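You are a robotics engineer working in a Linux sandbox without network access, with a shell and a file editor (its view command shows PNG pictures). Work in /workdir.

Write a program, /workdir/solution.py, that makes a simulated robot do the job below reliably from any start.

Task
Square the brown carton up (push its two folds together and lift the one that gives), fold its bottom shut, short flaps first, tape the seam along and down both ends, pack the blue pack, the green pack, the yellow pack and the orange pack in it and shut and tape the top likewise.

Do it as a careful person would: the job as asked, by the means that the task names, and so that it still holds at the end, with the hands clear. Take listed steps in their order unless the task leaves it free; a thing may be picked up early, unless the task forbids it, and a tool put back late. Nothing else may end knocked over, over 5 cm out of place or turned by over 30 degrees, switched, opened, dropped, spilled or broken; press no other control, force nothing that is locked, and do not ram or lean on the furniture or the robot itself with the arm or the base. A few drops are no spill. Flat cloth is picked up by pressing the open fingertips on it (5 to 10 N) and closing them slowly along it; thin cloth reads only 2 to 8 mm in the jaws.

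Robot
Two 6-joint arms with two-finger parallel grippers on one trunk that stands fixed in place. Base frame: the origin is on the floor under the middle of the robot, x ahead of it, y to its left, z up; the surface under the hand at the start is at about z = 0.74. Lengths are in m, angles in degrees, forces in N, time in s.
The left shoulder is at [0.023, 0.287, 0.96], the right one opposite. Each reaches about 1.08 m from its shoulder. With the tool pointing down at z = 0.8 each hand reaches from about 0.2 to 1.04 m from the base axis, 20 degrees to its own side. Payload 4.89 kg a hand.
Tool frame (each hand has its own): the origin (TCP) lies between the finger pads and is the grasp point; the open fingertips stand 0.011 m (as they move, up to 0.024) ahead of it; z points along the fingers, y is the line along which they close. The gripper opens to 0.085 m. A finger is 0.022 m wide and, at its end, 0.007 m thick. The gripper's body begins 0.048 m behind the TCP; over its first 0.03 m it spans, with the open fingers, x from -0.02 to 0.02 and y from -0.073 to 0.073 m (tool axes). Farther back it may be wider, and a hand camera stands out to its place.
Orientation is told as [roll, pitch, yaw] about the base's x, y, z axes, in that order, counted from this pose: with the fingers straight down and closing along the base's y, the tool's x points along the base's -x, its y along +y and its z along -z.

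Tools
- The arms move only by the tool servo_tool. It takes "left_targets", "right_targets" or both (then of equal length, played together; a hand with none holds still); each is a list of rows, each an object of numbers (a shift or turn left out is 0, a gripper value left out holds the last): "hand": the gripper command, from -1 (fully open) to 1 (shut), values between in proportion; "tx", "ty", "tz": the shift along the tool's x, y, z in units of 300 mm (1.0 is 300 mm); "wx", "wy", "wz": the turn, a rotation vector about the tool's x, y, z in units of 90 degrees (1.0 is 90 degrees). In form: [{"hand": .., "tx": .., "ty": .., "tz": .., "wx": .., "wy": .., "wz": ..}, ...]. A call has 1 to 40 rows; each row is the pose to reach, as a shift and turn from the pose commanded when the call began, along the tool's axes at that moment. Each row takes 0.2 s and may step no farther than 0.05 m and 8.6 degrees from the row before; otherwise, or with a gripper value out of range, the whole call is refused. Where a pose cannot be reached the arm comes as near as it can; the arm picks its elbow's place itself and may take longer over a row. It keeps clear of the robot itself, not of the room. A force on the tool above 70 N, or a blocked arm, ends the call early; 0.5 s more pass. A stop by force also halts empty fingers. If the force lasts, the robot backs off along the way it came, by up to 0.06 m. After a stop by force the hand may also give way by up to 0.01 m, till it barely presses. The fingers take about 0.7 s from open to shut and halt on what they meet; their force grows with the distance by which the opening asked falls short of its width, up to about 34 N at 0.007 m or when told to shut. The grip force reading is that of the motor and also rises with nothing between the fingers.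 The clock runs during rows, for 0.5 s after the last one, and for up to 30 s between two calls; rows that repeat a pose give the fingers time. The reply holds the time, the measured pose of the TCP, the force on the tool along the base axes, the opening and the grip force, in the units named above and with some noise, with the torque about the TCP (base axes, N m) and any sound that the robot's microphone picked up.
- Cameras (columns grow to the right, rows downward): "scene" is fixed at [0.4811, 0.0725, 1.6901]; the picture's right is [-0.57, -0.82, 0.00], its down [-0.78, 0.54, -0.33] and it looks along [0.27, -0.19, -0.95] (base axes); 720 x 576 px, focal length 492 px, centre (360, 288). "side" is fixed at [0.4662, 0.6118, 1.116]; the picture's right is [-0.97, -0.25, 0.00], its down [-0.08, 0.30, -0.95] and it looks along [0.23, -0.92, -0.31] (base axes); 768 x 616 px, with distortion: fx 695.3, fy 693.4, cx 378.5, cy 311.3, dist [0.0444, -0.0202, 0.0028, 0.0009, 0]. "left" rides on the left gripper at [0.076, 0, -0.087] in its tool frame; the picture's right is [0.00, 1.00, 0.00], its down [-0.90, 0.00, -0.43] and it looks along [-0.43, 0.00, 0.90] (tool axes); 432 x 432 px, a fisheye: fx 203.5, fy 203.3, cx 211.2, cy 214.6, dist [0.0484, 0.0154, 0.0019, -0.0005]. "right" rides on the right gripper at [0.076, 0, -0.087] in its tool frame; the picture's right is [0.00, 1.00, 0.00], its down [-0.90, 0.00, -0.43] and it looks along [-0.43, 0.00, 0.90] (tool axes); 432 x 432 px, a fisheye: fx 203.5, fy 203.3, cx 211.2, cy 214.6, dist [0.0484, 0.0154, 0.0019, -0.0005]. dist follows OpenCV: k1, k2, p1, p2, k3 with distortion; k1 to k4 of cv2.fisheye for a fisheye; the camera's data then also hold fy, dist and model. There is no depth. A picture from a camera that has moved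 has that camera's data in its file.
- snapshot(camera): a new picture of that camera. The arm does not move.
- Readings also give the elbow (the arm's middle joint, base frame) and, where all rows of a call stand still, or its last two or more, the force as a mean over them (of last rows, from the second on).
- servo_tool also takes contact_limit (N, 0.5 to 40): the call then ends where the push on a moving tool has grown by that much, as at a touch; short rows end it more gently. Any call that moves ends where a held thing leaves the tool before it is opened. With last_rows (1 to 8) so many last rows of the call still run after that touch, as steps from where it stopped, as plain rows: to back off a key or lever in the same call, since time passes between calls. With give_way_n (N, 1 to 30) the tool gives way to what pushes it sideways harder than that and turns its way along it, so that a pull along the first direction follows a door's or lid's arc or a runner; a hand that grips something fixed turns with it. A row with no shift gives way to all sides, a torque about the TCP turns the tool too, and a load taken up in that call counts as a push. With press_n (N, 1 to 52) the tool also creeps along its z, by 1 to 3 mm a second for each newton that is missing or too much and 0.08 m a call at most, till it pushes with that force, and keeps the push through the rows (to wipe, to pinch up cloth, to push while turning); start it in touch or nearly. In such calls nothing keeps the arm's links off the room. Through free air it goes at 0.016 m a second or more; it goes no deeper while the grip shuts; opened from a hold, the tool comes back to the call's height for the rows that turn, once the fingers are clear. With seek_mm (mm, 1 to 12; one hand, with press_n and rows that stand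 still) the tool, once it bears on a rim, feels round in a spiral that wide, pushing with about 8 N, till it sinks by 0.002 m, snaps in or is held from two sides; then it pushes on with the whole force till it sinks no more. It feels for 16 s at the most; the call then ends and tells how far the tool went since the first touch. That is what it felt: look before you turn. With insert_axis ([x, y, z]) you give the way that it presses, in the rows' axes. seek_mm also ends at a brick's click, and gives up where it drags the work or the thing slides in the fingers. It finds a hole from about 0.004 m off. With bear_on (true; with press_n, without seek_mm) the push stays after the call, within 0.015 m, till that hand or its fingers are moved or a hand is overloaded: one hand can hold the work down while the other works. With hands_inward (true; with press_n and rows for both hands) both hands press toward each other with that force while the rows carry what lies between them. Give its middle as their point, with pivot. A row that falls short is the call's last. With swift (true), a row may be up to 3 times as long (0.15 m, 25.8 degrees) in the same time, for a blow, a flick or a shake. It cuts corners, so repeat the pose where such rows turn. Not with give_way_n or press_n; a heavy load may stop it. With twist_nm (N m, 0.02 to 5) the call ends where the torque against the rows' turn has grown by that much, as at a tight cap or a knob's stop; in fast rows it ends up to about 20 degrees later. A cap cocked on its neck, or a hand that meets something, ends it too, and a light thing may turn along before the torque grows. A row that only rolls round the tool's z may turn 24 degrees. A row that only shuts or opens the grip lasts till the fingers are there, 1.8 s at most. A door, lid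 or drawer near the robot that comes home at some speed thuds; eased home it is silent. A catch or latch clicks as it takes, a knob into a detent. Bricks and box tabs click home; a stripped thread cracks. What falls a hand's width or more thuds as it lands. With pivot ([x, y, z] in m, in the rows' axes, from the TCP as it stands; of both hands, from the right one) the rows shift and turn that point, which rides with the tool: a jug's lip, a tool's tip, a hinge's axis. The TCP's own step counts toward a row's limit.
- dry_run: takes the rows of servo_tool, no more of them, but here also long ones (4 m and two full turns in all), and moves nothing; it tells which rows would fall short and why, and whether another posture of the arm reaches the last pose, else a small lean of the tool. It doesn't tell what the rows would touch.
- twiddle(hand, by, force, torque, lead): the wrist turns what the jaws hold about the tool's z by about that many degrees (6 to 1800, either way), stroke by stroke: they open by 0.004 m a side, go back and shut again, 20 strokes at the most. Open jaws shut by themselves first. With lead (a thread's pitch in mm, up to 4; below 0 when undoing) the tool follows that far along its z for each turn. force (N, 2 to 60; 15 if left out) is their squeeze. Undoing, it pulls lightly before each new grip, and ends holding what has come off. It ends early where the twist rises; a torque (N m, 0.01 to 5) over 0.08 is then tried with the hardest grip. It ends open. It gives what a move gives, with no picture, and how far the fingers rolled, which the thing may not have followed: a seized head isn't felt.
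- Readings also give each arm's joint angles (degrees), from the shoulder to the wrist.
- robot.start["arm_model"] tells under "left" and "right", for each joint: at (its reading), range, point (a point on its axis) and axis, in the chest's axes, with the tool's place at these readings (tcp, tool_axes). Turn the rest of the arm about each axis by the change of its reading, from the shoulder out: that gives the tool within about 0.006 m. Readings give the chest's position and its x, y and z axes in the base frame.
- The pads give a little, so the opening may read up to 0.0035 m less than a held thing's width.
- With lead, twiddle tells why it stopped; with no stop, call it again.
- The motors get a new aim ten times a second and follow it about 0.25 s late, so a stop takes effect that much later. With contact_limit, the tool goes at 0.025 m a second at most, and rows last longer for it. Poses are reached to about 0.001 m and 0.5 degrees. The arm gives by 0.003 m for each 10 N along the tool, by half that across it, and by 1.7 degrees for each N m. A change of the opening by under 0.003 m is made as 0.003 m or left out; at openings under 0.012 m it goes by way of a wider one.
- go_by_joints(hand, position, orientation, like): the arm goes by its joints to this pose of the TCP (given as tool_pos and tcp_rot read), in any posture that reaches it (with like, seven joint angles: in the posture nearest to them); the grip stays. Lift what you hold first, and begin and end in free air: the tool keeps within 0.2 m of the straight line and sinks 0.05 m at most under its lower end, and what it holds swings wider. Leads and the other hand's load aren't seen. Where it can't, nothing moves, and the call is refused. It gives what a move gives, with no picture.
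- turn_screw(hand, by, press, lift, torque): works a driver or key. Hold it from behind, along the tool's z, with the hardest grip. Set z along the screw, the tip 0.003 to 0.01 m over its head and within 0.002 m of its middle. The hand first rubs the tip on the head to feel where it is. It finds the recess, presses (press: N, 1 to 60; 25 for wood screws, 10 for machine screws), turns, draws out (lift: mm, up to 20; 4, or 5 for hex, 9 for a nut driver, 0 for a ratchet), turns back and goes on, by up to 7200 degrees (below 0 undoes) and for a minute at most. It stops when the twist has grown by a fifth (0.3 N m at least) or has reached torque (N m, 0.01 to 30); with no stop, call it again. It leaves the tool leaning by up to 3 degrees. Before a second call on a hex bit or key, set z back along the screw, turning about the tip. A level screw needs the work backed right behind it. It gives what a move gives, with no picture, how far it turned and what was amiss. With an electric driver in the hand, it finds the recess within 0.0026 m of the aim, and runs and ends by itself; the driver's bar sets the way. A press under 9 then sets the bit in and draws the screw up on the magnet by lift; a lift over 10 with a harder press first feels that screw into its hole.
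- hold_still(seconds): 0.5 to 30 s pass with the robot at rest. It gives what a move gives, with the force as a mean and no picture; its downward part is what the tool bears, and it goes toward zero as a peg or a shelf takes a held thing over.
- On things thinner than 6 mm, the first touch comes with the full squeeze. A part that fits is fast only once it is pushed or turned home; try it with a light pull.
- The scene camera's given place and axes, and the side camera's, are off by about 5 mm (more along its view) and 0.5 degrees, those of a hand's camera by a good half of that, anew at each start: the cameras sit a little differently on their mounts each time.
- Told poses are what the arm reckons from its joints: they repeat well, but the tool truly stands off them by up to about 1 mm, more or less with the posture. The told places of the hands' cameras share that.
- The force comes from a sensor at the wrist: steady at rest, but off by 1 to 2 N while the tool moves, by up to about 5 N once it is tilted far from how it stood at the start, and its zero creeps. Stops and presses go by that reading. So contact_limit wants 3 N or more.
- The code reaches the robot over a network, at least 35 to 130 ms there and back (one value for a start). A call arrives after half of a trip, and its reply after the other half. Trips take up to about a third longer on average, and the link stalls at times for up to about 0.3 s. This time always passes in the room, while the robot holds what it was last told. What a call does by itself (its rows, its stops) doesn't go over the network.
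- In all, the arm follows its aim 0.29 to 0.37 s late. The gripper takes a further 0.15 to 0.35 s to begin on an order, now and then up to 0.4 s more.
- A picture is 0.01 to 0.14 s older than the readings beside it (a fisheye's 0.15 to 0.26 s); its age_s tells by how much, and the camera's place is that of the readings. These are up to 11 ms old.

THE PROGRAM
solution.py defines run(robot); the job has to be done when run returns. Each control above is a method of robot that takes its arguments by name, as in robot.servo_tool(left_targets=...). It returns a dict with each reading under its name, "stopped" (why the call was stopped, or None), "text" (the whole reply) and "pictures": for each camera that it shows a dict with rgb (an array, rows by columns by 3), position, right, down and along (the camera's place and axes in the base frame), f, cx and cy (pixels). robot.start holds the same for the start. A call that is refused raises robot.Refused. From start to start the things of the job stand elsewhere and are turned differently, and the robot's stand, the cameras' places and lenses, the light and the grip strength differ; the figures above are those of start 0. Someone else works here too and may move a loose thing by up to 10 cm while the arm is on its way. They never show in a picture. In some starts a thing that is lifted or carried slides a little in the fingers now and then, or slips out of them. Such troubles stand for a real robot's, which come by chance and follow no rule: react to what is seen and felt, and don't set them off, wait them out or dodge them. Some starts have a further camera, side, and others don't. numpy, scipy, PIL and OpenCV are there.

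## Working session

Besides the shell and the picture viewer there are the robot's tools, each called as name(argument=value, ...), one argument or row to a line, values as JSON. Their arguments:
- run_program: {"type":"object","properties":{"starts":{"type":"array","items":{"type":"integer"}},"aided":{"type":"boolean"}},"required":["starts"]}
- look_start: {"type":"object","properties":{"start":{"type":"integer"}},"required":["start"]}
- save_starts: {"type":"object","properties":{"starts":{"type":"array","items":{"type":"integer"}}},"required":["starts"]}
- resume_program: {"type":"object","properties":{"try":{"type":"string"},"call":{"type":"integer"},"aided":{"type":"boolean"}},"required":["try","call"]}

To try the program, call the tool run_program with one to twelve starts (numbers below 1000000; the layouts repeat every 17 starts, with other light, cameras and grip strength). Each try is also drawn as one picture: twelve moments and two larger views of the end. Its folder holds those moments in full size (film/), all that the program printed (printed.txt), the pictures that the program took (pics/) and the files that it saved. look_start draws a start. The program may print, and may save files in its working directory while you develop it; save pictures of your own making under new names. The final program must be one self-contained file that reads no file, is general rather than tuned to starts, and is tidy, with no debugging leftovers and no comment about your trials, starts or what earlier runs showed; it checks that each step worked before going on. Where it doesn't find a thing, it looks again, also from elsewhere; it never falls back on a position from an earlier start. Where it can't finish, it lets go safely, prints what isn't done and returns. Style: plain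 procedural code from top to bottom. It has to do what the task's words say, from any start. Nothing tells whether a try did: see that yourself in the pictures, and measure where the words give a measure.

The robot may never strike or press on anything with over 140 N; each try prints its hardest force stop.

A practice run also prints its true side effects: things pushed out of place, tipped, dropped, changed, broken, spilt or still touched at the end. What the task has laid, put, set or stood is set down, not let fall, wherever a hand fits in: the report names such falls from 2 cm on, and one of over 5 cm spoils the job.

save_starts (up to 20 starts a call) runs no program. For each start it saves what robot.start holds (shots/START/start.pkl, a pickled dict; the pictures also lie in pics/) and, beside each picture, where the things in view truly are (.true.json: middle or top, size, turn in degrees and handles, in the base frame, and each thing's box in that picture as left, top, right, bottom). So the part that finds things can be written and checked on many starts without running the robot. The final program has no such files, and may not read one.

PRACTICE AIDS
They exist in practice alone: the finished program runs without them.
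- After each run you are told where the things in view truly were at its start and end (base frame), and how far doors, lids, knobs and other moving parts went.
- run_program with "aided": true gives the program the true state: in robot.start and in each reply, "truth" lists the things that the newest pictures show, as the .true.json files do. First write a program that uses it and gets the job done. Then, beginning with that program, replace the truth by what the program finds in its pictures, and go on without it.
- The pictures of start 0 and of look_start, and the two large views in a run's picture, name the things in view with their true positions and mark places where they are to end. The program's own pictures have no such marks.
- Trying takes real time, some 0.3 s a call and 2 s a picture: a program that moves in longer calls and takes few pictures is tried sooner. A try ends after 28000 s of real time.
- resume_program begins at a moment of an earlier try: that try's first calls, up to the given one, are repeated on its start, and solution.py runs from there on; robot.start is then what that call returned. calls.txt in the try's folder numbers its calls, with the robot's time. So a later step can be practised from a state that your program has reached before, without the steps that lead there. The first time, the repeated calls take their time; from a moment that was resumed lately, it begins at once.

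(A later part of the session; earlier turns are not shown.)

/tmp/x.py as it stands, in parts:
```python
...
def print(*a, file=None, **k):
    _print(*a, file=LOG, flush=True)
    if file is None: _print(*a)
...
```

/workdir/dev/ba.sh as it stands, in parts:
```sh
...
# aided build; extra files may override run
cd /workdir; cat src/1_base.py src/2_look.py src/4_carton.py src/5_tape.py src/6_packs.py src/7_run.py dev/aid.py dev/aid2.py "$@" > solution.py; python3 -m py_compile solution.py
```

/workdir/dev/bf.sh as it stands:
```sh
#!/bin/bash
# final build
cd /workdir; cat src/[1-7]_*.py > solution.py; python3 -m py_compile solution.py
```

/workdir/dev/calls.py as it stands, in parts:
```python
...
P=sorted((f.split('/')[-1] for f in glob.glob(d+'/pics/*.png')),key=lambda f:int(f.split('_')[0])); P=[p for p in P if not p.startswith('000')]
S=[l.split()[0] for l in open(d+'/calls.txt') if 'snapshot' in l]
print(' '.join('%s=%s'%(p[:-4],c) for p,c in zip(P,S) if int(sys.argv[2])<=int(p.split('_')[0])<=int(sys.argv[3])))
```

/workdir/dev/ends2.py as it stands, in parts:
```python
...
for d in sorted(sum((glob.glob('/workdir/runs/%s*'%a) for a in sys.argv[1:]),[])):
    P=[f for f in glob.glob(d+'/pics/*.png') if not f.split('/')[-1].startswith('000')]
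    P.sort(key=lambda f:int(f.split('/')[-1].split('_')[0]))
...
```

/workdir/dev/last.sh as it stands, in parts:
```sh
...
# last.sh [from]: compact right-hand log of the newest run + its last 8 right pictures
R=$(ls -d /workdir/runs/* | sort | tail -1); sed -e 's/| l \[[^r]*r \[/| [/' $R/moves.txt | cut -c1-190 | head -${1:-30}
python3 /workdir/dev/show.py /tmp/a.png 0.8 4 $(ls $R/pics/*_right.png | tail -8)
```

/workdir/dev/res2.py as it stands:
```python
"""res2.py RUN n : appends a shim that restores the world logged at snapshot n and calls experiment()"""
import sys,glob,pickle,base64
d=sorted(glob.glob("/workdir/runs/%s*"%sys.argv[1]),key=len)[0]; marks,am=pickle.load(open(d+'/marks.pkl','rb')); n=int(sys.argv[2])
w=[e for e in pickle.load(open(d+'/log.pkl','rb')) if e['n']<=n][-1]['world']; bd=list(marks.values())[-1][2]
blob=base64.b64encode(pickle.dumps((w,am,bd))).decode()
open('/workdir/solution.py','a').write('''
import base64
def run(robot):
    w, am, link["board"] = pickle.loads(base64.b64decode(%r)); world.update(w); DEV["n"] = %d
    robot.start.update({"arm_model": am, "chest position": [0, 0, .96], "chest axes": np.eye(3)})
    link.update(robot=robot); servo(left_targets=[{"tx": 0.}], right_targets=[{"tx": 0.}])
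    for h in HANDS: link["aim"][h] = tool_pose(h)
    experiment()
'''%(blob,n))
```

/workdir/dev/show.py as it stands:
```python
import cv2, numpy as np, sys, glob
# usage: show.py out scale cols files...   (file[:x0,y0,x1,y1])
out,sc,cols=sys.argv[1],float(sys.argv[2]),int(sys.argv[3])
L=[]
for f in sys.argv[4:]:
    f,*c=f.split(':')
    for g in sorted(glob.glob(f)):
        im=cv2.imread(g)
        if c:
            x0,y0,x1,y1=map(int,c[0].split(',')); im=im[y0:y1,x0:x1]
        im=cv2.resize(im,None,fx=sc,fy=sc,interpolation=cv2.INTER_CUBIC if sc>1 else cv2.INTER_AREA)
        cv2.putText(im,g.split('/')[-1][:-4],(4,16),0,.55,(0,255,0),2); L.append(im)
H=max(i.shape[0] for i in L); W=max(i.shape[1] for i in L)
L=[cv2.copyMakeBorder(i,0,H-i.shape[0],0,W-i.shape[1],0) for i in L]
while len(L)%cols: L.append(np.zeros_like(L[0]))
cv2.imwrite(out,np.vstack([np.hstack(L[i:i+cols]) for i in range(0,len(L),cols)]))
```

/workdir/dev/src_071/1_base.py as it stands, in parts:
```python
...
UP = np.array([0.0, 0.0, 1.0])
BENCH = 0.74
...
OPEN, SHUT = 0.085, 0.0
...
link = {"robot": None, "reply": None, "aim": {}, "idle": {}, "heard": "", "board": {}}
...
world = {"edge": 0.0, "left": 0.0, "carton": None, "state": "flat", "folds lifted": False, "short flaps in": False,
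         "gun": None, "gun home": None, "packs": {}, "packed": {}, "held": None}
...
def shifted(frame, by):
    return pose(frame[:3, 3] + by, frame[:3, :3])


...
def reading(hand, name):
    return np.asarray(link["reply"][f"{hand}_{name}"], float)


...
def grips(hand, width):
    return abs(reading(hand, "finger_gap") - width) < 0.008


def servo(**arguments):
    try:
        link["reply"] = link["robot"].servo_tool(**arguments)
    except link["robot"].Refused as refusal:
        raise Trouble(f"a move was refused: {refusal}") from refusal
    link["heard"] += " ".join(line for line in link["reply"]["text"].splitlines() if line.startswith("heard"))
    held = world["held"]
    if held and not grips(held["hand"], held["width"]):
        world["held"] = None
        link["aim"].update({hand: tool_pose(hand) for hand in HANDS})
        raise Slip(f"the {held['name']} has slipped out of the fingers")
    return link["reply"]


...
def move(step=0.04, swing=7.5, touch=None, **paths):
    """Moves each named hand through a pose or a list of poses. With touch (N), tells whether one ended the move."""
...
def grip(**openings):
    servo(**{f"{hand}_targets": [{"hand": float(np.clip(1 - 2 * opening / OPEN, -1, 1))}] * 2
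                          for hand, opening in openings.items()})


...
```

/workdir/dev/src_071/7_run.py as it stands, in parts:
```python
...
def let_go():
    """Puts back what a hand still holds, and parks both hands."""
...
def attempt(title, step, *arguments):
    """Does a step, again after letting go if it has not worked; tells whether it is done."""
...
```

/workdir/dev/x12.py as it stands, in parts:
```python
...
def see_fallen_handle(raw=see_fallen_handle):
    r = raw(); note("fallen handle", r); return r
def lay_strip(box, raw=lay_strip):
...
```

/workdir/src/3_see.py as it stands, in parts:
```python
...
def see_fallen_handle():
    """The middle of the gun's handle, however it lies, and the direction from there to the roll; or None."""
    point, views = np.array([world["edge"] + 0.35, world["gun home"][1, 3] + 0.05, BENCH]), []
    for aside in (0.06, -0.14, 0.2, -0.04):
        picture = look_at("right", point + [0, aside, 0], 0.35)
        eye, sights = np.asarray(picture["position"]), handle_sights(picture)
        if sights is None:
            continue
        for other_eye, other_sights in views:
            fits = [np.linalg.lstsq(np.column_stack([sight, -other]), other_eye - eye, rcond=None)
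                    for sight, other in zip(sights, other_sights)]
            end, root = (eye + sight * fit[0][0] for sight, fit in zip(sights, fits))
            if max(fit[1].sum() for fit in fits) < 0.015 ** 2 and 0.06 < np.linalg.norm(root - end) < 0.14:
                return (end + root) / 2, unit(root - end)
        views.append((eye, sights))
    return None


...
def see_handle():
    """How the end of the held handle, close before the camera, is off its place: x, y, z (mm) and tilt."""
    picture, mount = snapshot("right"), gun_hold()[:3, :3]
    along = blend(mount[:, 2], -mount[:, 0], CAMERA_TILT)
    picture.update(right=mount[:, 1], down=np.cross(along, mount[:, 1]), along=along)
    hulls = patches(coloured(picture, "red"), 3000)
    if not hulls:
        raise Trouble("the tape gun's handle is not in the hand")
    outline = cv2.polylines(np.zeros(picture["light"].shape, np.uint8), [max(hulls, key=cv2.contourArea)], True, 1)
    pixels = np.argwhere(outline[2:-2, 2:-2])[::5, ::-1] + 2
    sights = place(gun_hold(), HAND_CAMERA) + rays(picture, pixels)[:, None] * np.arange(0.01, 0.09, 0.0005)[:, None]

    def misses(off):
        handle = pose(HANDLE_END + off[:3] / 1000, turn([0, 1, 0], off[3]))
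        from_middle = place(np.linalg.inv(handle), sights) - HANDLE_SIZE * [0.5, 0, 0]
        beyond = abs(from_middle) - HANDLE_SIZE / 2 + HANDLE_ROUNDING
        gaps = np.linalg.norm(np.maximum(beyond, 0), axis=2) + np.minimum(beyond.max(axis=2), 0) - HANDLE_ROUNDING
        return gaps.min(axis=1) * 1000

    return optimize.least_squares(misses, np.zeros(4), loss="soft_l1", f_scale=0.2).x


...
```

run_program(
  starts=[2,5,8,12,13,16],
  aided=true,
)

```text
start 2: the program ran to its end; ended at 851 s after 447 calls; force stops 0; side effects: none; picture: runs/079_start2/film.png
truly, at the start (base frame, m): blue pack middle [0.656, 0.085, 0.757], turned -68.0 degrees; brown carton inside top [0.789, -0.075, 0.818], turned -109.0 degrees; green pack middle [0.884, 0.115, 0.755], turned -31.0 degrees; yellow pack middle [0.748, 0.169, 0.753], turned 111.0 degrees; orange pack middle [0.655, 0.175, 0.754], turned 11.0 degrees; brown carton back bottom flap middle [0.697, -0.201, 0.751], turned to 0.0 degrees (shut 90.0, open 0.0); brown carton right bottom flap middle [0.691, -0.231, 0.744], turned to -0.0 degrees (shut 90.0, open 0.0); brown carton front bottom flap middle [0.747, -0.06, 0.742], turned to 0.0 degrees (shut 90.0, open 0.0); brown carton back wall middle [0.778, -0.23, 0.751], turned to 178.0 degrees (shut 90.0, open 0.0); brown carton right wall middle [0.768, -0.259, 0.744], turned to 2.0 degrees (shut 90.0, open 0.0); brown carton left bottom flap middle [0.761, -0.033, 0.748], turned to 0.0 degrees (shut 90.0, open 0.0); brown carton left wall middle [0.838, -0.06, 0.748], turned to 2.0 degrees (shut 90.0, open 0.0); brown carton back top flap middle [0.86, -0.259, 0.751], turned to 0.0 degrees (shut 90.0, open 0.0); brown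 carton right top flap middle [0.846, -0.286, 0.744], turned to -0.0 degrees (shut 90.0, open 0.0)
truly, at the end (base frame, m): brown carton middle [0.606, -0.13, 0.864], turned -53.0 degrees; blue pack middle [0.656, 0.085, 0.757], turned -68.0 degrees; brown carton inside top [0.668, -0.084, 0.906], turned -53.0 degrees; green pack middle [0.884, 0.115, 0.755], turned -31.0 degrees; yellow pack middle [0.748, 0.169, 0.753], turned 111.0 degrees; orange pack middle [0.655, 0.175, 0.754], turned 11.0 degrees; red tape gun middle [0.6, -0.559, 0.767], turned -147.0 degrees
truly, parts that move: brown carton back bottom flap turns from 90 (shut) to 0 (open) degrees: 0 at the start, 0 to 90.4 on the way, 51.7 at the end; brown carton right bottom flap turns from 90 (shut) to 0 (open) degrees: -0 at the start, -0 to 93.9 on the way, 87.2 at the end; brown carton front bottom flap turns from 90 (shut) to 0 (open) degrees: 0 at the start, 0 to 90.3 on the way, 51.7 at the end; brown carton back wall turns from 90 (shut) to 0 (open) degrees: 178 at the start, 45 to 178 on the way, 90.3 at the end; brown carton right wall turns from 90 (shut) to 0 (open) degrees: 2 at the start, 2 to 135.1 on the way, 89.7 at the end; brown carton left bottom flap turns from 90 (shut) to 0 (open) degrees: 0 at the start, 0 to 92.6 on the way, 87.2 at the end; brown carton left wall turns from 90 (shut) to 0 (open) degrees: 2 at the start, 2 to 135.1 on the way, 89.7 at the end; brown carton back top flap turns from 90 (shut) to 0 (open) degrees: 0 at the start, -1.3 to 1.9 on the way, 1.5 at the end
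dropped (top False) at share 0.61, call 109
Trying to shut and tape its bottom: the tape gun has slipped out of the fingers.
Trying to shut and tape its bottom: the tape gun is not to be seen.
Trying to shut and tape its bottom: the tape gun is not to be seen.
Trying to shut and tape its bottom: the tape gun is not to be seen.
Trying to shut and tape its bottom: the tape gun is not to be seen.
Trying to shut and tape its bottom: the tape gun is not to be seen.
Trying to put the tape gun back: the tape gun is not to be seen.
Trying to put the tape gun back: the tape gun is not to be seen.
Trying to put the tape gun back: the tape gun is not to be seen.
Trying to put the tape gun back: the tape gun is not to be seen.
Trying to put the tape gun back: the tape gun is not to be seen.
Trying to put the tape gun back: the tape gun is not to be seen.
Not done: shut and tape its bottom; lay it on its side; stand it upright; set it ready for packing; pack the blue pack; pack the green pack; pack the yellow pack; pack the orange pack; shut and tape its top; put the tape gun back.

start 5: the program ran to its end; ended at 887 s after 455 calls; force stops 0; side effects: none; picture: runs/079_start5/film.png
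truly, at the start (base frame, m): brown carton middle [0.726, -0.178, 0.742], turned -70.0 degrees; blue pack middle [0.934, 0.125, 0.757], turned -163.0 degrees; brown carton inside top [0.686, -0.192, 0.818], turned -70.0 degrees; green pack middle [0.799, 0.041, 0.755], turned -58.0 degrees; yellow pack middle [0.83, 0.149, 0.753], turned 53.0 degrees; orange pack middle [0.681, 0.13, 0.754], turned -102.0 degrees; brown carton back bottom flap middle [0.697, -0.348, 0.751], turned to 0.0 degrees (shut 90.0, open 0.0); brown carton front bottom flap middle [0.645, -0.208, 0.742], turned to 0.0 degrees (shut 90.0, open 0.0); brown carton left bottom flap middle [0.638, -0.178, 0.748], turned to 0.0 degrees (shut 90.0, open 0.0); brown carton right bottom flap middle [0.711, -0.375, 0.744], turned to -0.0 degrees (shut 90.0, open 0.0); brown carton back wall middle [0.778, -0.318, 0.751], turned to 178.0 degrees (shut 90.0, open 0.0); brown carton left wall middle [0.715, -0.149, 0.748], turned to 2.0 degrees (shut 90.0, open 0.0); brown carton right wall middle [0.788, -0.347, 0.744], turned to 2.0 degrees (shut 90.0, open 0.0); brown carton back top flap middle [0.859, -0.288, 0.751], turned to 0.0 degrees (shut 90.0, open 0.0); brown carton left top flap middle [0.793, -0.121, 0.748], turned to 0.0 degrees (shut 90.0, open 0.0); brown carton front top flap middle [0.807, -0.148, 0.742], turned to 0.0 degrees (shut 90.0, open 0.0)
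truly, at the end (base frame, m): brown carton middle [0.626, -0.148, 0.864], turned -52.0 degrees; blue pack middle [0.934, 0.125, 0.757], turned -163.0 degrees; brown carton inside top [0.687, -0.101, 0.906], turned -52.0 degrees; green pack middle [0.799, 0.041, 0.755], turned -58.0 degrees; yellow pack middle [0.83, 0.149, 0.753], turned 53.0 degrees; orange pack middle [0.681, 0.13, 0.754], turned -102.0 degrees
truly, parts that move: brown carton back bottom flap turns from 90 (shut) to 0 (open) degrees: 0 at the start, 0 to 90.4 on the way, 51.6 at the end; brown carton front bottom flap turns from 90 (shut) to 0 (open) degrees: 0 at the start, 0 to 90.3 on the way, 51.6 at the end; brown carton left bottom flap turns from 90 (shut) to 0 (open) degrees: 0 at the start, 0 to 93.7 on the way, 87.1 at the end; brown carton right bottom flap turns from 90 (shut) to 0 (open) degrees: -0 at the start, -0 to 95.9 on the way, 87.1 at the end; brown carton back wall turns from 90 (shut) to 0 (open) degrees: 178 at the start, 45 to 178 on the way, 90.1 at the end; brown carton left wall turns from 90 (shut) to 0 (open) degrees: 2 at the start, 2 to 135.1 on the way, 89.9 at the end; brown carton right wall turns from 90 (shut) to 0 (open) degrees: 2 at the start, 2 to 135.1 on the way, 89.9 at the end; brown carton back top flap turns from 90 (shut) to 0 (open) degrees: 0 at the start, -0.8 to 2.7 on the way, 1.1 at the end
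dropped (top False) at share 0.00, call 105
Trying to shut and tape its bottom: the tape gun has slipped out of the fingers.
Trying to shut and tape its bottom: the tape gun is not to be seen.
Trying to shut and tape its bottom: the tape gun is not to be seen.
Trying to shut and tape its bottom: the tape gun is not to be seen.
Trying to shut and tape its bottom: the tape gun is not to be seen.
Trying to shut and tape its bottom: the tape gun is not to be seen.
Trying to put the tape gun back: the tape gun is not to be seen.
Trying to put the tape gun back: the tape gun is not to be seen.
Trying to put the tape gun back: the tape gun is not to be seen.
Trying to put the tape gun back: the tape gun is not to be seen.
Trying to put the tape gun back: the tape gun is not to be seen.
Trying to put the tape gun back: the tape gun is not to be seen.
Not done: shut and tape its bottom; lay it on its side; stand it upright; set it ready for packing; pack the blue pack; pack the green pack; pack the yellow pack; pack the orange pack; shut and tape its top; put the tape gun back.

start 8: the program ran to its end; ended at 1044 s after 497 calls; force stops 0; side effects: none; picture: runs/079_start8/film.png
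truly, at the start (base frame, m): brown carton middle [0.712, -0.146, 0.742], turned -68.0 degrees; blue pack middle [0.622, 0.172, 0.757], turned -162.0 degrees; brown carton inside top [0.673, -0.161, 0.818], turned -68.0 degrees; green pack middle [0.869, 0.078, 0.755], turned -129.0 degrees; yellow pack middle [0.765, 0.087, 0.753], turned -147.0 degrees; orange pack middle [0.78, 0.195, 0.754], turned -38.0 degrees; brown carton front bottom flap middle [0.632, -0.178, 0.742], turned to 0.0 degrees (shut 90.0, open 0.0); brown carton left bottom flap middle [0.624, -0.149, 0.748], turned to 0.0 degrees (shut 90.0, open 0.0); brown carton back bottom flap middle [0.688, -0.317, 0.751], turned to 0.0 degrees (shut 90.0, open 0.0); brown carton right bottom flap middle [0.703, -0.343, 0.744], turned to -0.0 degrees (shut 90.0, open 0.0); brown carton left wall middle [0.7, -0.118, 0.748], turned to 2.0 degrees (shut 90.0, open 0.0); brown carton back wall middle [0.768, -0.284, 0.751], turned to 178.0 degrees (shut 90.0, open 0.0); brown carton right wall middle [0.78, -0.312, 0.744], turned to 2.0 degrees (shut 90.0, open 0.0); brown carton left top flap middle [0.777, -0.087, 0.748], turned to 0.0 degrees (shut 90.0, open 0.0); brown carton front top flap middle [0.792, -0.113, 0.742], turned to 0.0 degrees (shut 90.0, open 0.0); brown carton back top flap middle [0.848, -0.252, 0.751], turned to 0.0 degrees (shut 90.0, open 0.0)
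truly, at the end (base frame, m): brown carton middle [0.764, -0.044, 0.79], turned -45.0 degrees; blue pack middle [0.682, -0.065, 0.764], turned -46.0 degrees; brown carton inside top [0.709, -0.098, 0.748], turned -45.0 degrees; green pack middle [0.752, -0.136, 0.762], turned 134.0 degrees; yellow pack middle [0.751, -0.136, 0.79], turned -46.0 degrees; orange pack middle [0.682, -0.066, 0.795], turned 134.0 degrees
truly, parts that move: brown carton front bottom flap turns from 90 (shut) to 0 (open) degrees: 0 at the start, 0 to 90.3 on the way, 90 at the end; brown carton left bottom flap turns from 90 (shut) to 0 (open) degrees: 0 at the start, 0 to 93.6 on the way, 89.7 at the end; brown carton back bottom flap turns from 90 (shut) to 0 (open) degrees: 0 at the start, 0 to 90.4 on the way, 90 at the end; brown carton right bottom flap turns from 90 (shut) to 0 (open) degrees: -0 at the start, -0 to 94.4 on the way, 89.7 at the end; brown carton left wall turns from 90 (shut) to 0 (open) degrees: 2 at the start, 2 to 135.1 on the way, 87.8 at the end; brown carton back wall turns from 90 (shut) to 0 (open) degrees: 178 at the start, 45 to 178 on the way, 92.2 at the end; brown carton right wall turns from 90 (shut) to 0 (open) degrees: 2 at the start, 2 to 135.1 on the way, 87.8 at the end; brown carton left top flap turns from 90 (shut) to 0 (open) degrees: 0 at the start, 0 to 92 on the way, 89.9 at the end
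dropped (top False) at share 0.91, call 118
Trying to shut and tape its bottom: the tape gun has slipped out of the fingers.
The carton is packed, shut and taped.

start 12: the program ran to its end; ended at 1448 s after 719 calls; force stops 0; side effects: pk roll1 was pushed out of place; pk roll0 was pushed out of place; picture: runs/079_start12/film.png
truly, at the start (base frame, m): brown carton middle [0.741, -0.242, 0.742], turned -88.0 degrees; blue pack middle [0.645, -0.05, 0.757], turned 126.0 degrees; brown carton inside top [0.699, -0.243, 0.818], turned -88.0 degrees; green pack middle [0.749, -0.062, 0.755], turned 92.0 degrees; yellow pack middle [0.87, -0.078, 0.753], turned -127.0 degrees; orange pack middle [0.8, 0.068, 0.754], turned -160.0 degrees; brown carton back bottom flap middle [0.66, -0.394, 0.751], turned to 0.0 degrees (shut 90.0, open 0.0); brown carton front bottom flap middle [0.654, -0.245, 0.742], turned to 0.0 degrees (shut 90.0, open 0.0); brown carton right bottom flap middle [0.664, -0.424, 0.744], turned to -0.0 degrees (shut 90.0, open 0.0); brown carton left bottom flap middle [0.657, -0.214, 0.748], turned to 0.0 degrees (shut 90.0, open 0.0); brown carton back wall middle [0.746, -0.391, 0.751], turned to 178.0 degrees (shut 90.0, open 0.0); brown carton right wall middle [0.747, -0.422, 0.744], turned to 2.0 degrees (shut 90.0, open 0.0); brown carton left wall middle [0.74, -0.212, 0.748], turned to 2.0 degrees (shut 90.0, open 0.0); brown carton back top flap middle [0.832, -0.389, 0.751], turned to 0.0 degrees (shut 90.0, open 0.0); brown carton right top flap middle [0.829, -0.419, 0.744], turned to -0.0 degrees (shut 90.0, open 0.0); brown carton left top flap middle [0.822, -0.209, 0.748], turned to 0.0 degrees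 (shut 90.0, open 0.0)
truly, at the end (base frame, m): brown carton middle [0.772, -0.207, 0.79], turned -40.0 degrees; blue pack middle [0.684, -0.235, 0.764], turned -40.0 degrees; brown carton inside top [0.723, -0.266, 0.748], turned -40.0 degrees; green pack middle [0.761, -0.299, 0.762], turned 140.0 degrees; yellow pack middle [0.762, -0.3, 0.79], turned 140.0 degrees; orange pack middle [0.683, -0.235, 0.795], turned -40.0 degrees; brown carton back top flap middle [0.697, -0.305, 0.861], turned to 52.5 degrees (shut 90.0, open 0.0); brown carton back wall middle [0.678, -0.328, 0.79], turned to 92.0 degrees (shut 90.0, open 0.0)
truly, parts that move: brown carton back bottom flap turns from 90 (shut) to 0 (open) degrees: 0 at the start, 0 to 90.4 on the way, 90 at the end; brown carton front bottom flap turns from 90 (shut) to 0 (open) degrees: 0 at the start, 0 to 90.3 on the way, 90 at the end; brown carton right bottom flap turns from 90 (shut) to 0 (open) degrees: -0 at the start, -0 to 93.3 on the way, 89.7 at the end; brown carton left bottom flap turns from 90 (shut) to 0 (open) degrees: 0 at the start, 0 to 93.3 on the way, 89.7 at the end; brown carton back wall turns from 90 (shut) to 0 (open) degrees: 178 at the start, 45 to 178 on the way, 92 at the end; brown carton right wall turns from 90 (shut) to 0 (open) degrees: 2 at the start, 2 to 135.1 on the way, 88 at the end; brown carton left wall turns from 90 (shut) to 0 (open) degrees: 2 at the start, 2 to 135.1 on the way, 88 at the end; brown carton back top flap turns from 90 (shut) to 0 (open) degrees: 0 at the start, -0.7 to 90.3 on the way, 52.5 at the end
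dropped (top True) at share 0.79, call 355
Trying to shut and tape its top: the tape gun has slipped out of the fingers.
Trying to shut and tape its top: the tape gun is not to be seen.
Trying to shut and tape its top: the tape gun is not to be seen.
Trying to shut and tape its top: the tape gun is not to be seen.
Trying to shut and tape its top: the tape gun is not to be seen.
Trying to shut and tape its top: the tape gun is not to be seen.
Trying to put the tape gun back: the tape gun is not to be seen.
Trying to put the tape gun back: the tape gun is not to be seen.
Trying to put the tape gun back: the tape gun is not to be seen.
Trying to put the tape gun back: the tape gun is not to be seen.
Trying to put the tape gun back: the tape gun is not to be seen.
Trying to put the tape gun back: the tape gun is not to be seen.
Not done: shut and tape its top; put the tape gun back.

start 13: the program ran to its end; ended at 3287 s after 1758 calls; force stops 0; side effects: none; picture: runs/079_start13/film.png
truly, at the start (base frame, m): blue pack middle [0.626, 0.149, 0.757], turned -49.0 degrees; brown carton inside top [0.684, -0.105, 0.818], turned -90.0 degrees; green pack middle [0.889, 0.072, 0.755], turned -158.0 degrees; yellow pack middle [0.805, 0.134, 0.753], turned 123.0 degrees; orange pack middle [0.726, 0.104, 0.754], turned 85.0 degrees; brown carton back bottom flap middle [0.64, -0.255, 0.751], turned to 0.0 degrees (shut 90.0, open 0.0); brown carton right bottom flap middle [0.644, -0.285, 0.744], turned to -0.0 degrees (shut 90.0, open 0.0); brown carton back wall middle [0.726, -0.255, 0.751], turned to 178.0 degrees (shut 90.0, open 0.0); brown carton right wall middle [0.726, -0.285, 0.744], turned to 2.0 degrees (shut 90.0, open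 0.0); brown carton front bottom flap middle [0.64, -0.105, 0.742], turned to 0.0 degrees (shut 90.0, open 0.0); brown carton left bottom flap middle [0.644, -0.075, 0.748], turned to 0.0 degrees (shut 90.0, open 0.0); brown carton back top flap middle [0.812, -0.255, 0.751], turned to 0.0 degrees (shut 90.0, open 0.0); brown carton right top flap middle [0.808, -0.285, 0.744], turned to -0.0 degrees (shut 90.0, open 0.0); brown carton left wall middle [0.726, -0.075, 0.748], turned to 2.0 degrees (shut 90.0, open 0.0); brown carton front top flap middle [0.812, -0.105, 0.742], turned to 0.0 degrees (shut 90.0, open 0.0); brown carton left top flap middle [0.808, -0.075, 0.748], turned to 0.0 degrees (shut 90.0, open 0.0)
truly, at the end (base frame, m): brown carton middle [0.672, -0.139, 0.79], turned -69.0 degrees; blue pack middle [0.586, -0.125, 0.764], turned 110.0 degrees; brown carton inside top [0.6, -0.166, 0.748], turned -69.0 degrees; green pack middle [0.621, -0.214, 0.762], turned 111.0 degrees; yellow pack middle [0.62, -0.217, 0.79], turned 111.0 degrees; orange pack middle [0.587, -0.128, 0.795], turned -70.0 degrees; brown carton back top flap middle [0.557, -0.186, 0.861], turned to 52.3 degrees (shut 90.0, open 0.0); brown carton right top flap middle [0.624, -0.232, 0.835], turned to 88.1 degrees (shut 90.0, open 0.0)
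truly, parts that move: brown carton back bottom flap turns from 90 (shut) to 0 (open) degrees: 0 at the start, 0 to 90.5 on the way, 90 at the end; brown carton right bottom flap turns from 90 (shut) to 0 (open) degrees: -0 at the start, -0 to 93.6 on the way, 89.7 at the end; brown carton back wall turns from 90 (shut) to 0 (open) degrees: 178 at the start, 45 to 178 on the way, 91.4 at the end; brown carton right wall turns from 90 (shut) to 0 (open) degrees: 2 at the start, 2 to 135.1 on the way, 88.6 at the end; brown carton front bottom flap turns from 90 (shut) to 0 (open) degrees: 0 at the start, 0 to 90.3 on the way, 90 at the end; brown carton left bottom flap turns from 90 (shut) to 0 (open) degrees: 0 at the start, 0 to 93.4 on the way, 89.7 at the end; brown carton back top flap turns from 90 (shut) to 0 (open) degrees: 0 at the start, -1.3 to 90.3 on the way, 52.3 at the end; brown carton right top flap turns from 90 (shut) to 0 (open) degrees: -0 at the start, -0 to 92.9 on the way, 88.1 at the end
Trying to pack the green pack: the green pack has slipped out of the fingers.
dropped (top True) at share 0.79, call 375
Trying to shut and tape its top: the tape gun has slipped out of the fingers.
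Trying to shut and tape its top: a long flap jams.
Trying to shut and tape its top: the left hand finds nothing to press on.
Trying to shut and tape its top: the tape gun cannot be picked up.
Trying to shut and tape its top: the tape gun cannot be picked up.
Trying to shut and tape its top: the tape gun cannot be picked up.
Trying to put the tape gun back: the tape gun cannot be picked up.
Trying to put the tape gun back: the tape gun cannot be picked up.
Trying to put the tape gun back: the tape gun cannot be picked up.
Trying to put the tape gun back: the tape gun cannot be picked up.
Trying to put the tape gun back: stopped in row 18 (right hand): the arm was blocked (forearm on something outside); the commanded pose is now the measured one.
Trying to put the tape gun back: the tape gun is not to be seen.
Not done: shut and tape its top; put the tape gun back.

start 16: the program ran to its end; ended at 1394 s after 659 calls; force stops 0; side effects: none; picture: runs/079_start16/film.png
truly, at the start (base frame, m): blue pack middle [0.665, 0.065, 0.757], turned -115.0 degrees; brown carton inside top [0.745, -0.137, 0.818], turned -69.0 degrees; green pack middle [0.795, 0.107, 0.755], turned -18.0 degrees; yellow pack middle [0.938, 0.098, 0.753], turned 48.0 degrees; orange pack middle [0.743, 0.206, 0.754], turned 43.0 degrees; brown carton back bottom flap middle [0.758, -0.293, 0.751], turned to 0.0 degrees (shut 90.0, open 0.0); brown carton right bottom flap middle [0.772, -0.32, 0.744], turned to -0.0 degrees (shut 90.0, open 0.0); brown carton back wall middle [0.838, -0.262, 0.751], turned to 178.0 degrees (shut 90.0, open 0.0); brown carton right wall middle [0.849, -0.29, 0.744], turned to 2.0 degrees (shut 90.0, open 0.0); red tape gun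 middle [0.901, -0.504, 0.769], turned -1.0 degrees; brown carton front bottom flap middle [0.704, -0.153, 0.742], turned to 0.0 degrees (shut 90.0, open 0.0); brown carton left bottom flap middle [0.697, -0.124, 0.748], turned to 0.0 degrees (shut 90.0, open 0.0); brown carton right top flap middle [0.926, -0.26, 0.744], turned to -0.0 degrees (shut 90.0, open 0.0); brown carton back top flap middle [0.919, -0.231, 0.751], turned to 0.0 degrees (shut 90.0, open 0.0); brown carton left wall middle [0.774, -0.094, 0.748], turned to 2.0 degrees (shut 90.0, open 0.0); yellow lead middle [0.738, -0.71, 0.743]
truly, at the end (base frame, m): brown carton middle [0.779, -0.086, 0.79], turned -34.0 degrees; blue pack middle [0.703, -0.123, 0.764], turned 146.0 degrees; brown carton inside top [0.736, -0.149, 0.748], turned -34.0 degrees; green pack middle [0.779, -0.177, 0.762], turned -35.0 degrees; yellow pack middle [0.781, -0.179, 0.79], turned 146.0 degrees; orange pack middle [0.703, -0.125, 0.795], turned 146.0 degrees
truly, parts that move: brown carton back bottom flap turns from 90 (shut) to 0 (open) degrees: 0 at the start, 0 to 90.5 on the way, 90 at the end; brown carton right bottom flap turns from 90 (shut) to 0 (open) degrees: -0 at the start, -0 to 93.3 on the way, 89.7 at the end; brown carton back wall turns from 90 (shut) to 0 (open) degrees: 178 at the start, 45 to 178 on the way, 91.3 at the end; brown carton right wall turns from 90 (shut) to 0 (open) degrees: 2 at the start, 2 to 135.1 on the way, 88.7 at the end; brown carton front bottom flap turns from 90 (shut) to 0 (open) degrees: 0 at the start, 0 to 90.3 on the way, 90 at the end; brown carton left bottom flap turns from 90 (shut) to 0 (open) degrees: 0 at the start, 0 to 93.7 on the way, 89.7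 at the end; brown carton right top flap turns from 90 (shut) to 0 (open) degrees: -0 at the start, -0 to 92.7 on the way, 88 at the end; brown carton back top flap turns from 90 (shut) to 0 (open) degrees: 0 at the start, -0.1 to 90.3 on the way, 52.1 at the end
dropped (top True) at share 0.78, call 379
Trying to shut and tape its top: the tape gun has slipped out of the fingers.
Trying to shut and tape its top: the tape gun is not to be seen.
Trying to shut and tape its top: a long flap jams.
Trying to shut and tape its top: a long flap jams.
Trying to shut and tape its top: a long flap jams.
Trying to shut and tape its top: the tape gun is not to be seen.
Trying to put the tape gun back: the tape gun is not to be seen.
Trying to put the tape gun back: the tape gun is not to be seen.
Not done: shut and tape its top.
```

```bash
cd /workdir && cat > dev/fall.py <<'EOF'
import sys,glob,re,subprocess
run=sys.argv[1]; files=[]
for s in sys.argv[2:]:
    d='/workdir/runs/%s_start%s'%(run,s); L=open(d+'/moves.txt').read().split('\n')
    f=[(int(l.split()[1]),l) for l in L if 'fallen handle' in l]
    print(s,[l[6:110] for n,l in f[:4]])
    snaps=[int(l.split()[0]) for l in open(d+'/calls.txt') if 'snapshot' in l]
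    pics=[p for p in sorted(glob.glob(d+'/pics/*.png'),key=lambda p:int(p.split('/')[-1].split('_')[0])) if not p.split('/')[-1].startswith('000')]
    k=snaps.index(f[0][0]) if f[0][0] in snaps else min(range(len(snaps)),key=lambda i:abs(snaps[i]-f[0][0]))
    files+=pics[k-1:k+3]
subprocess.run(['python3','/workdir/dev/show.py','/tmp/a.png','0.85','4']+files)
EOF
python3 dev/fall.py 079 2 5 12 13 16
```

```text
2 ['145 fallen handle (array([ 1.0378, -0.4933,  0.7646]), array([ 0.9899, -0.1344,  0.0463]))', '203 fallen handle (array([ 0.7041, -0.5144,  0.7578]), array([ 0.839 ,  0.5421, -0.0475]))', '251 fallen handle (array([ 0.7064, -0.512 ,  0.7618]), array([ 0.8104,  0.5641, -0.1582]))', '302 fallen handle (array([ 0.7035, -0.5159,  0.7548]), array([ 0.8398,  0.5396, -0.0596]))']
5 ['145 fallen handle None', '198 fallen handle (array([ 0.9289, -0.4992,  0.9577]), array([-0.6223,  0.0745,  0.7792]))', '259 fallen handle None', '309 fallen handle None']
12 ['404 fallen handle None', '459 fallen handle None', '514 fallen handle None', '569 fallen handle None']
13 ['445 fallen handle (array([ 0.7543, -0.0992,  0.7901]), array([ 0.5174, -0.8002,  0.3034]))', '476 fallen handle (array([ 0.7541, -0.0986,  0.7877]), array([ 0.4788, -0.7997,  0.3622]))', '501 fallen handle (array([ 0.7528, -0.0923,  0.783 ]), array([ 0.4742, -0.7988,  0.3701]))', '526 fallen handle (array([ 0.7527, -0.0912,  0.781 ]), array([ 0.4727, -0.7985,  0.3728]))']
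16 ['427 fallen handle None', '546 fallen handle None', '605 fallen handle (array([ 0.8716, -0.3777,  0.7694]), array([-0.1506, -0.9217,  0.3574]))', '637 fallen handle (array([ 0.8113, -0.5595,  0.778 ]), array([ 0.9251, -0.3463,  0.1559]))']
```

View /tmp/a.png

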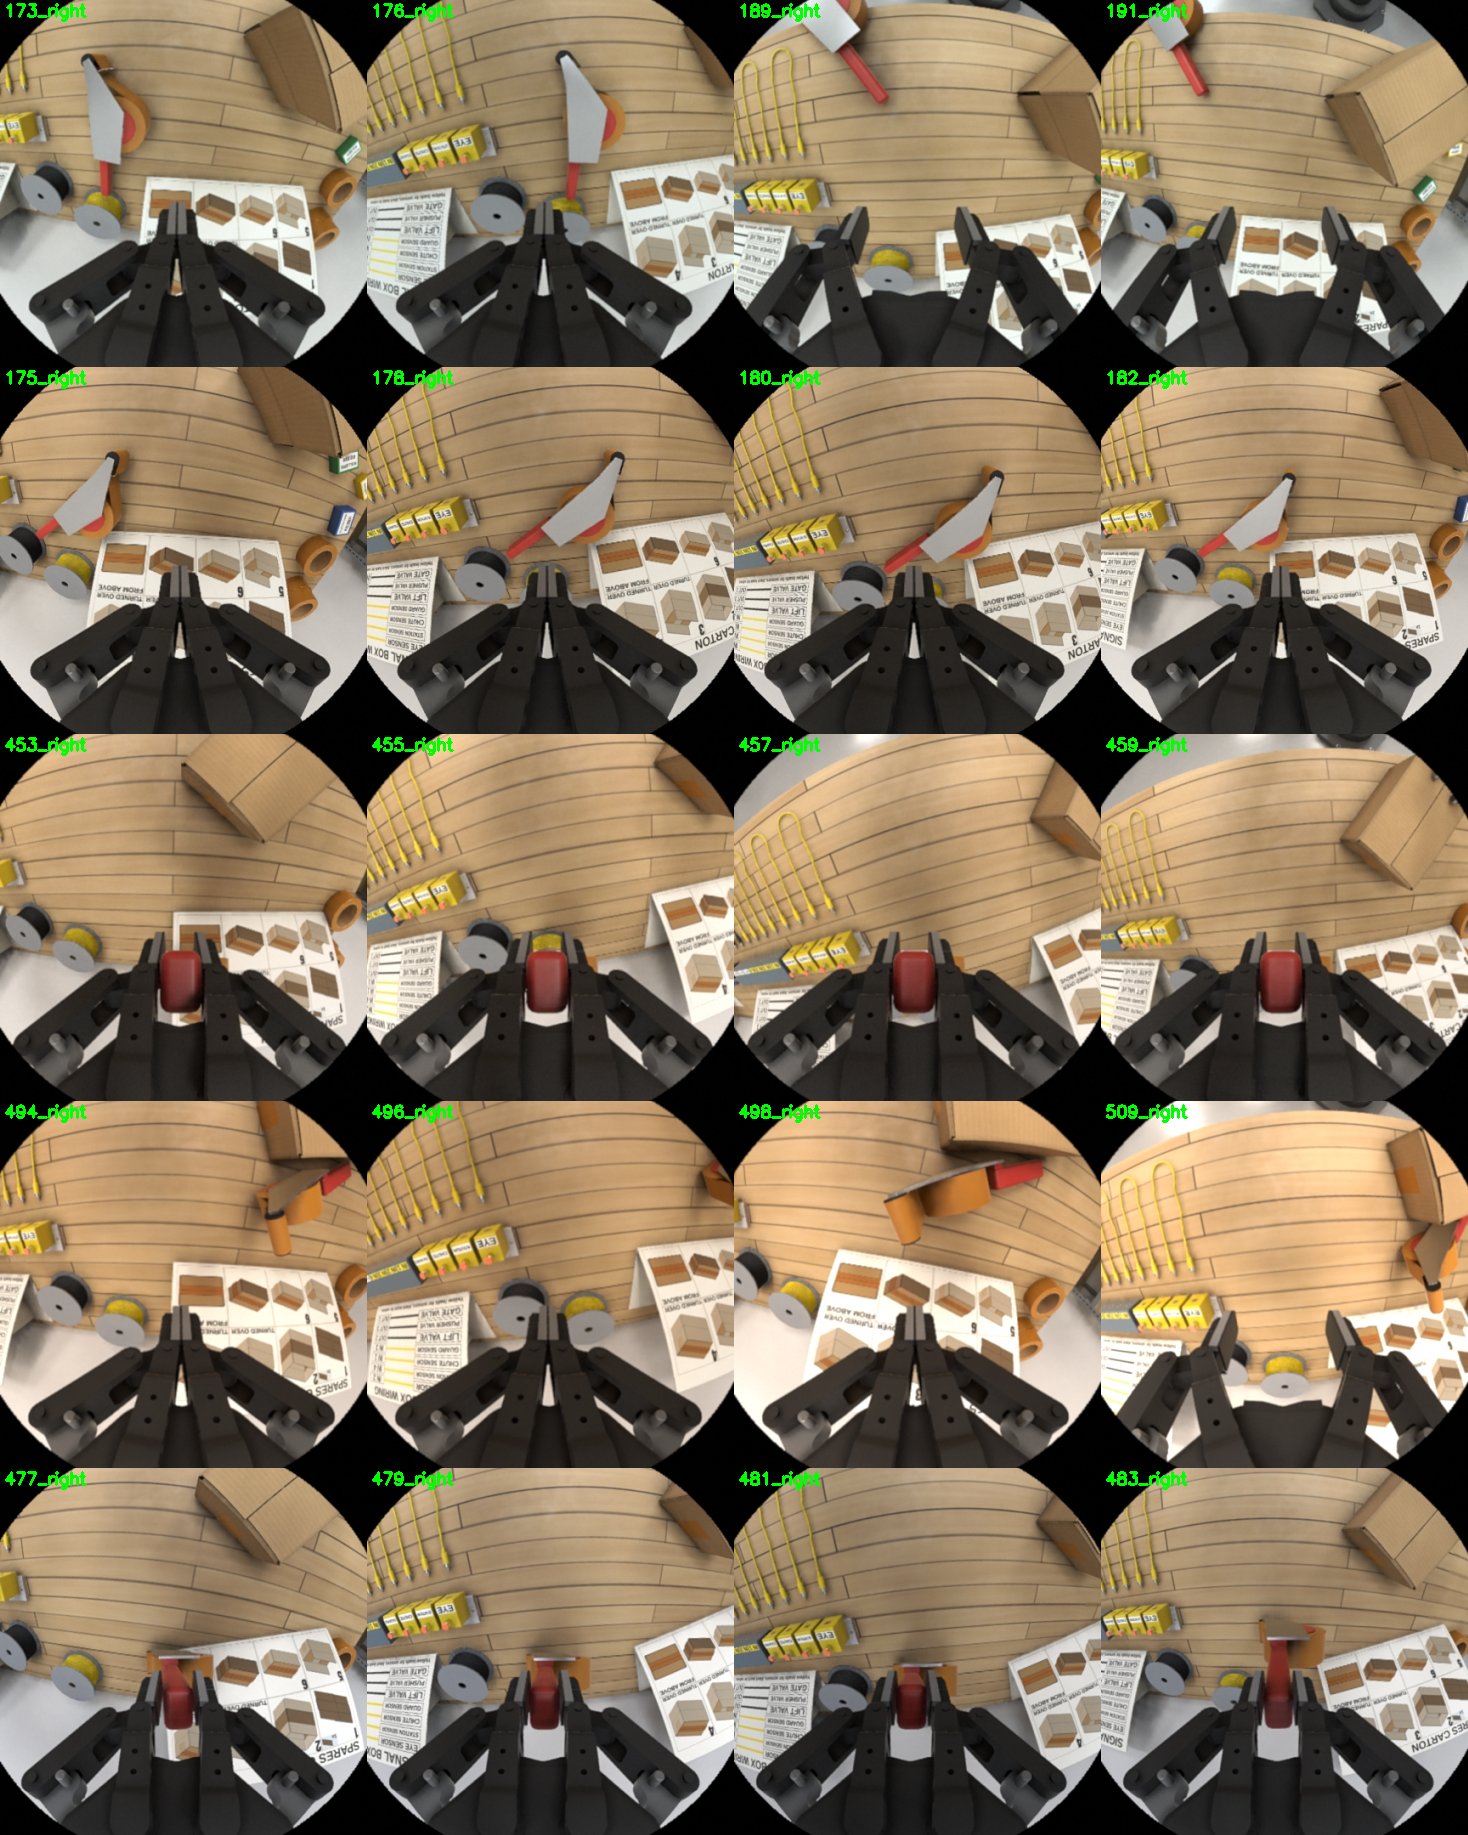

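```bash
cd /workdir && python3 - <<'EOF'
p='src/1_base.py'; s=open(p).read()
s=s.replace('''    if held and not grips(held["hand"], held["width"]):
''','''    if held and reading(held["hand"], "finger_gap") < held["width"] - 0.008:
''')
open(p,'w').write(s)
p='src/3_see.py'; s=open(p).read()
s=s.replace('''            if max(fit[1].sum() for fit in fits) < 0.015 ** 2 and 0.06 < np.linalg.norm(root - end) < 0.14:
''','''            meet = max(fit[1].sum() for fit in fits) < 0.015 ** 2 and -0.015 < root[2] - BENCH < 0.13
            if meet and 0.06 < np.linalg.norm(root - end) < 0.14:
''')
open(p,'w').write(s)
EOF
cat > dev/x13.py <<'EOF'
def see_fallen_handle(raw=see_fallen_handle):
    r = raw(); print("fallen handle", r); return r
def experiment():
    world["held"] = None
    move(step=0.04, right=shifted(link["aim"]["right"], UP * 0.12)); grip(right=SHUT); let_go()
    print(attempt("shut and tape its top", shut_and_tape, "upright", "closed")); let_go()
EOF
grep -n -B4 "dropped" runs/079_start12/moves.txt | cut -c1-60; sed -n 350,356p runs/079_start12/calls.txt; bash dev/bv.sh dev/x13.py && python3 dev/res2.py 079_start12 353
```

```text
401-   >> 351 handle [-1.9  0.   3.8  1.5] (array([ 0.7,  1.
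402-352 t789 roll:1277 lay_strip:1702 shut_and_tape:1581 | l
403-353 t790 grip:305 lay_strip:1704 shut_and_tape:1581 | l 
404-355 t795 grip:305 lay_strip:1704 shut_and_tape:1581 | l 
405:dropped (top True) at share 0.79, call 355
350 786.5 s servo_tool
351 786.6 s snapshot
352 788.8 s servo_tool
353 790.4 s servo_tool
354 793.0 s hold_still
355 794.6 s servo_tool
356 796.4 s servo_tool
```

resume_program(
  try="079_start12",
  call=353,
  aided=true,
)

```text
start 12: the program ran to its end; ended at 1107 s after 171 calls; force stops 0; side effects: none; picture: runs/080_start12/film.png
truly, at the start (base frame, m): brown carton middle [0.741, -0.242, 0.742], turned -88.0 degrees; blue pack middle [0.645, -0.05, 0.757], turned 126.0 degrees; brown carton inside top [0.699, -0.243, 0.818], turned -88.0 degrees; green pack middle [0.749, -0.062, 0.755], turned 92.0 degrees; yellow pack middle [0.87, -0.078, 0.753], turned -127.0 degrees; orange pack middle [0.8, 0.068, 0.754], turned -160.0 degrees; brown carton back bottom flap middle [0.66, -0.394, 0.751], turned to 0.0 degrees (shut 90.0, open 0.0); brown carton front bottom flap middle [0.654, -0.245, 0.742], turned to 0.0 degrees (shut 90.0, open 0.0); brown carton right bottom flap middle [0.664, -0.424, 0.744], turned to -0.0 degrees (shut 90.0, open 0.0); brown carton left bottom flap middle [0.657, -0.214, 0.748], turned to 0.0 degrees (shut 90.0, open 0.0); brown carton back wall middle [0.746, -0.391, 0.751], turned to 178.0 degrees (shut 90.0, open 0.0); brown carton right wall middle [0.747, -0.422, 0.744], turned to 2.0 degrees (shut 90.0, open 0.0); brown carton left wall middle [0.74, -0.212, 0.748], turned to 2.0 degrees (shut 90.0, open 0.0); brown carton back top flap middle [0.832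, -0.389, 0.751], turned to 0.0 degrees (shut 90.0, open 0.0); brown carton right top flap middle [0.829, -0.419, 0.744], turned to -0.0 degrees (shut 90.0, open 0.0); brown carton left top flap middle [0.822, -0.209, 0.748], turned to 0.0 degrees (shut 90.0, open 0.0)
truly, at the end (base frame, m): brown carton middle [0.766, -0.216, 0.79], turned -46.0 degrees; blue pack middle [0.675, -0.235, 0.764], turned -46.0 degrees; brown carton inside top [0.71, -0.269, 0.748], turned -46.0 degrees; green pack middle [0.744, -0.305, 0.762], turned 134.0 degrees; yellow pack middle [0.745, -0.307, 0.79], turned 134.0 degrees; orange pack middle [0.674, -0.234, 0.795], turned -46.0 degrees; brown carton back top flap middle [0.686, -0.3, 0.838], turned to 90.0 degrees (shut 90.0, open 0.0); brown carton back wall middle [0.658, -0.326, 0.79], turned to 91.9 degrees (shut 90.0, open 0.0)
truly, parts that move: brown carton back bottom flap turns from 90 (shut) to 0 (open) degrees: 0 at the start, 0 to 90.4 on the way, 90 at the end; brown carton front bottom flap turns from 90 (shut) to 0 (open) degrees: 0 at the start, 0 to 90.3 on the way, 90 at the end; brown carton right bottom flap turns from 90 (shut) to 0 (open) degrees: -0 at the start, -0 to 93.3 on the way, 89.7 at the end; brown carton left bottom flap turns from 90 (shut) to 0 (open) degrees: 0 at the start, 0 to 93.3 on the way, 89.7 at the end; brown carton back wall turns from 90 (shut) to 0 (open) degrees: 178 at the start, 45 to 178 on the way, 91.9 at the end; brown carton right wall turns from 90 (shut) to 0 (open) degrees: 2 at the start, 2 to 135.1 on the way, 88.1 at the end; brown carton left wall turns from 90 (shut) to 0 (open) degrees: 2 at the start, 2 to 135.1 on the way, 88.1 at the end; brown carton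 back top flap turns from 90 (shut) to 0 (open) degrees: 0 at the start, -0.7 to 90.3 on the way, 90 at the end
fallen handle (array([ 0.9869, -0.64  ,  0.7809]), array([-0.177 ,  0.8929,  0.4139]))
fallen handle None
True
```

```bash
cd /workdir && bash dev/bf.sh && cp solution.py dev/final_081.py && awk 'length>120' solution.py; wc -l solution.py; diff dev/final_071.py solution.py | grep -c '^[<>]'; python3 -m pyflakes solution.py 2>&1 | head
```

```text
1606 solution.py
63
python3.13: No module named pyflakes
```

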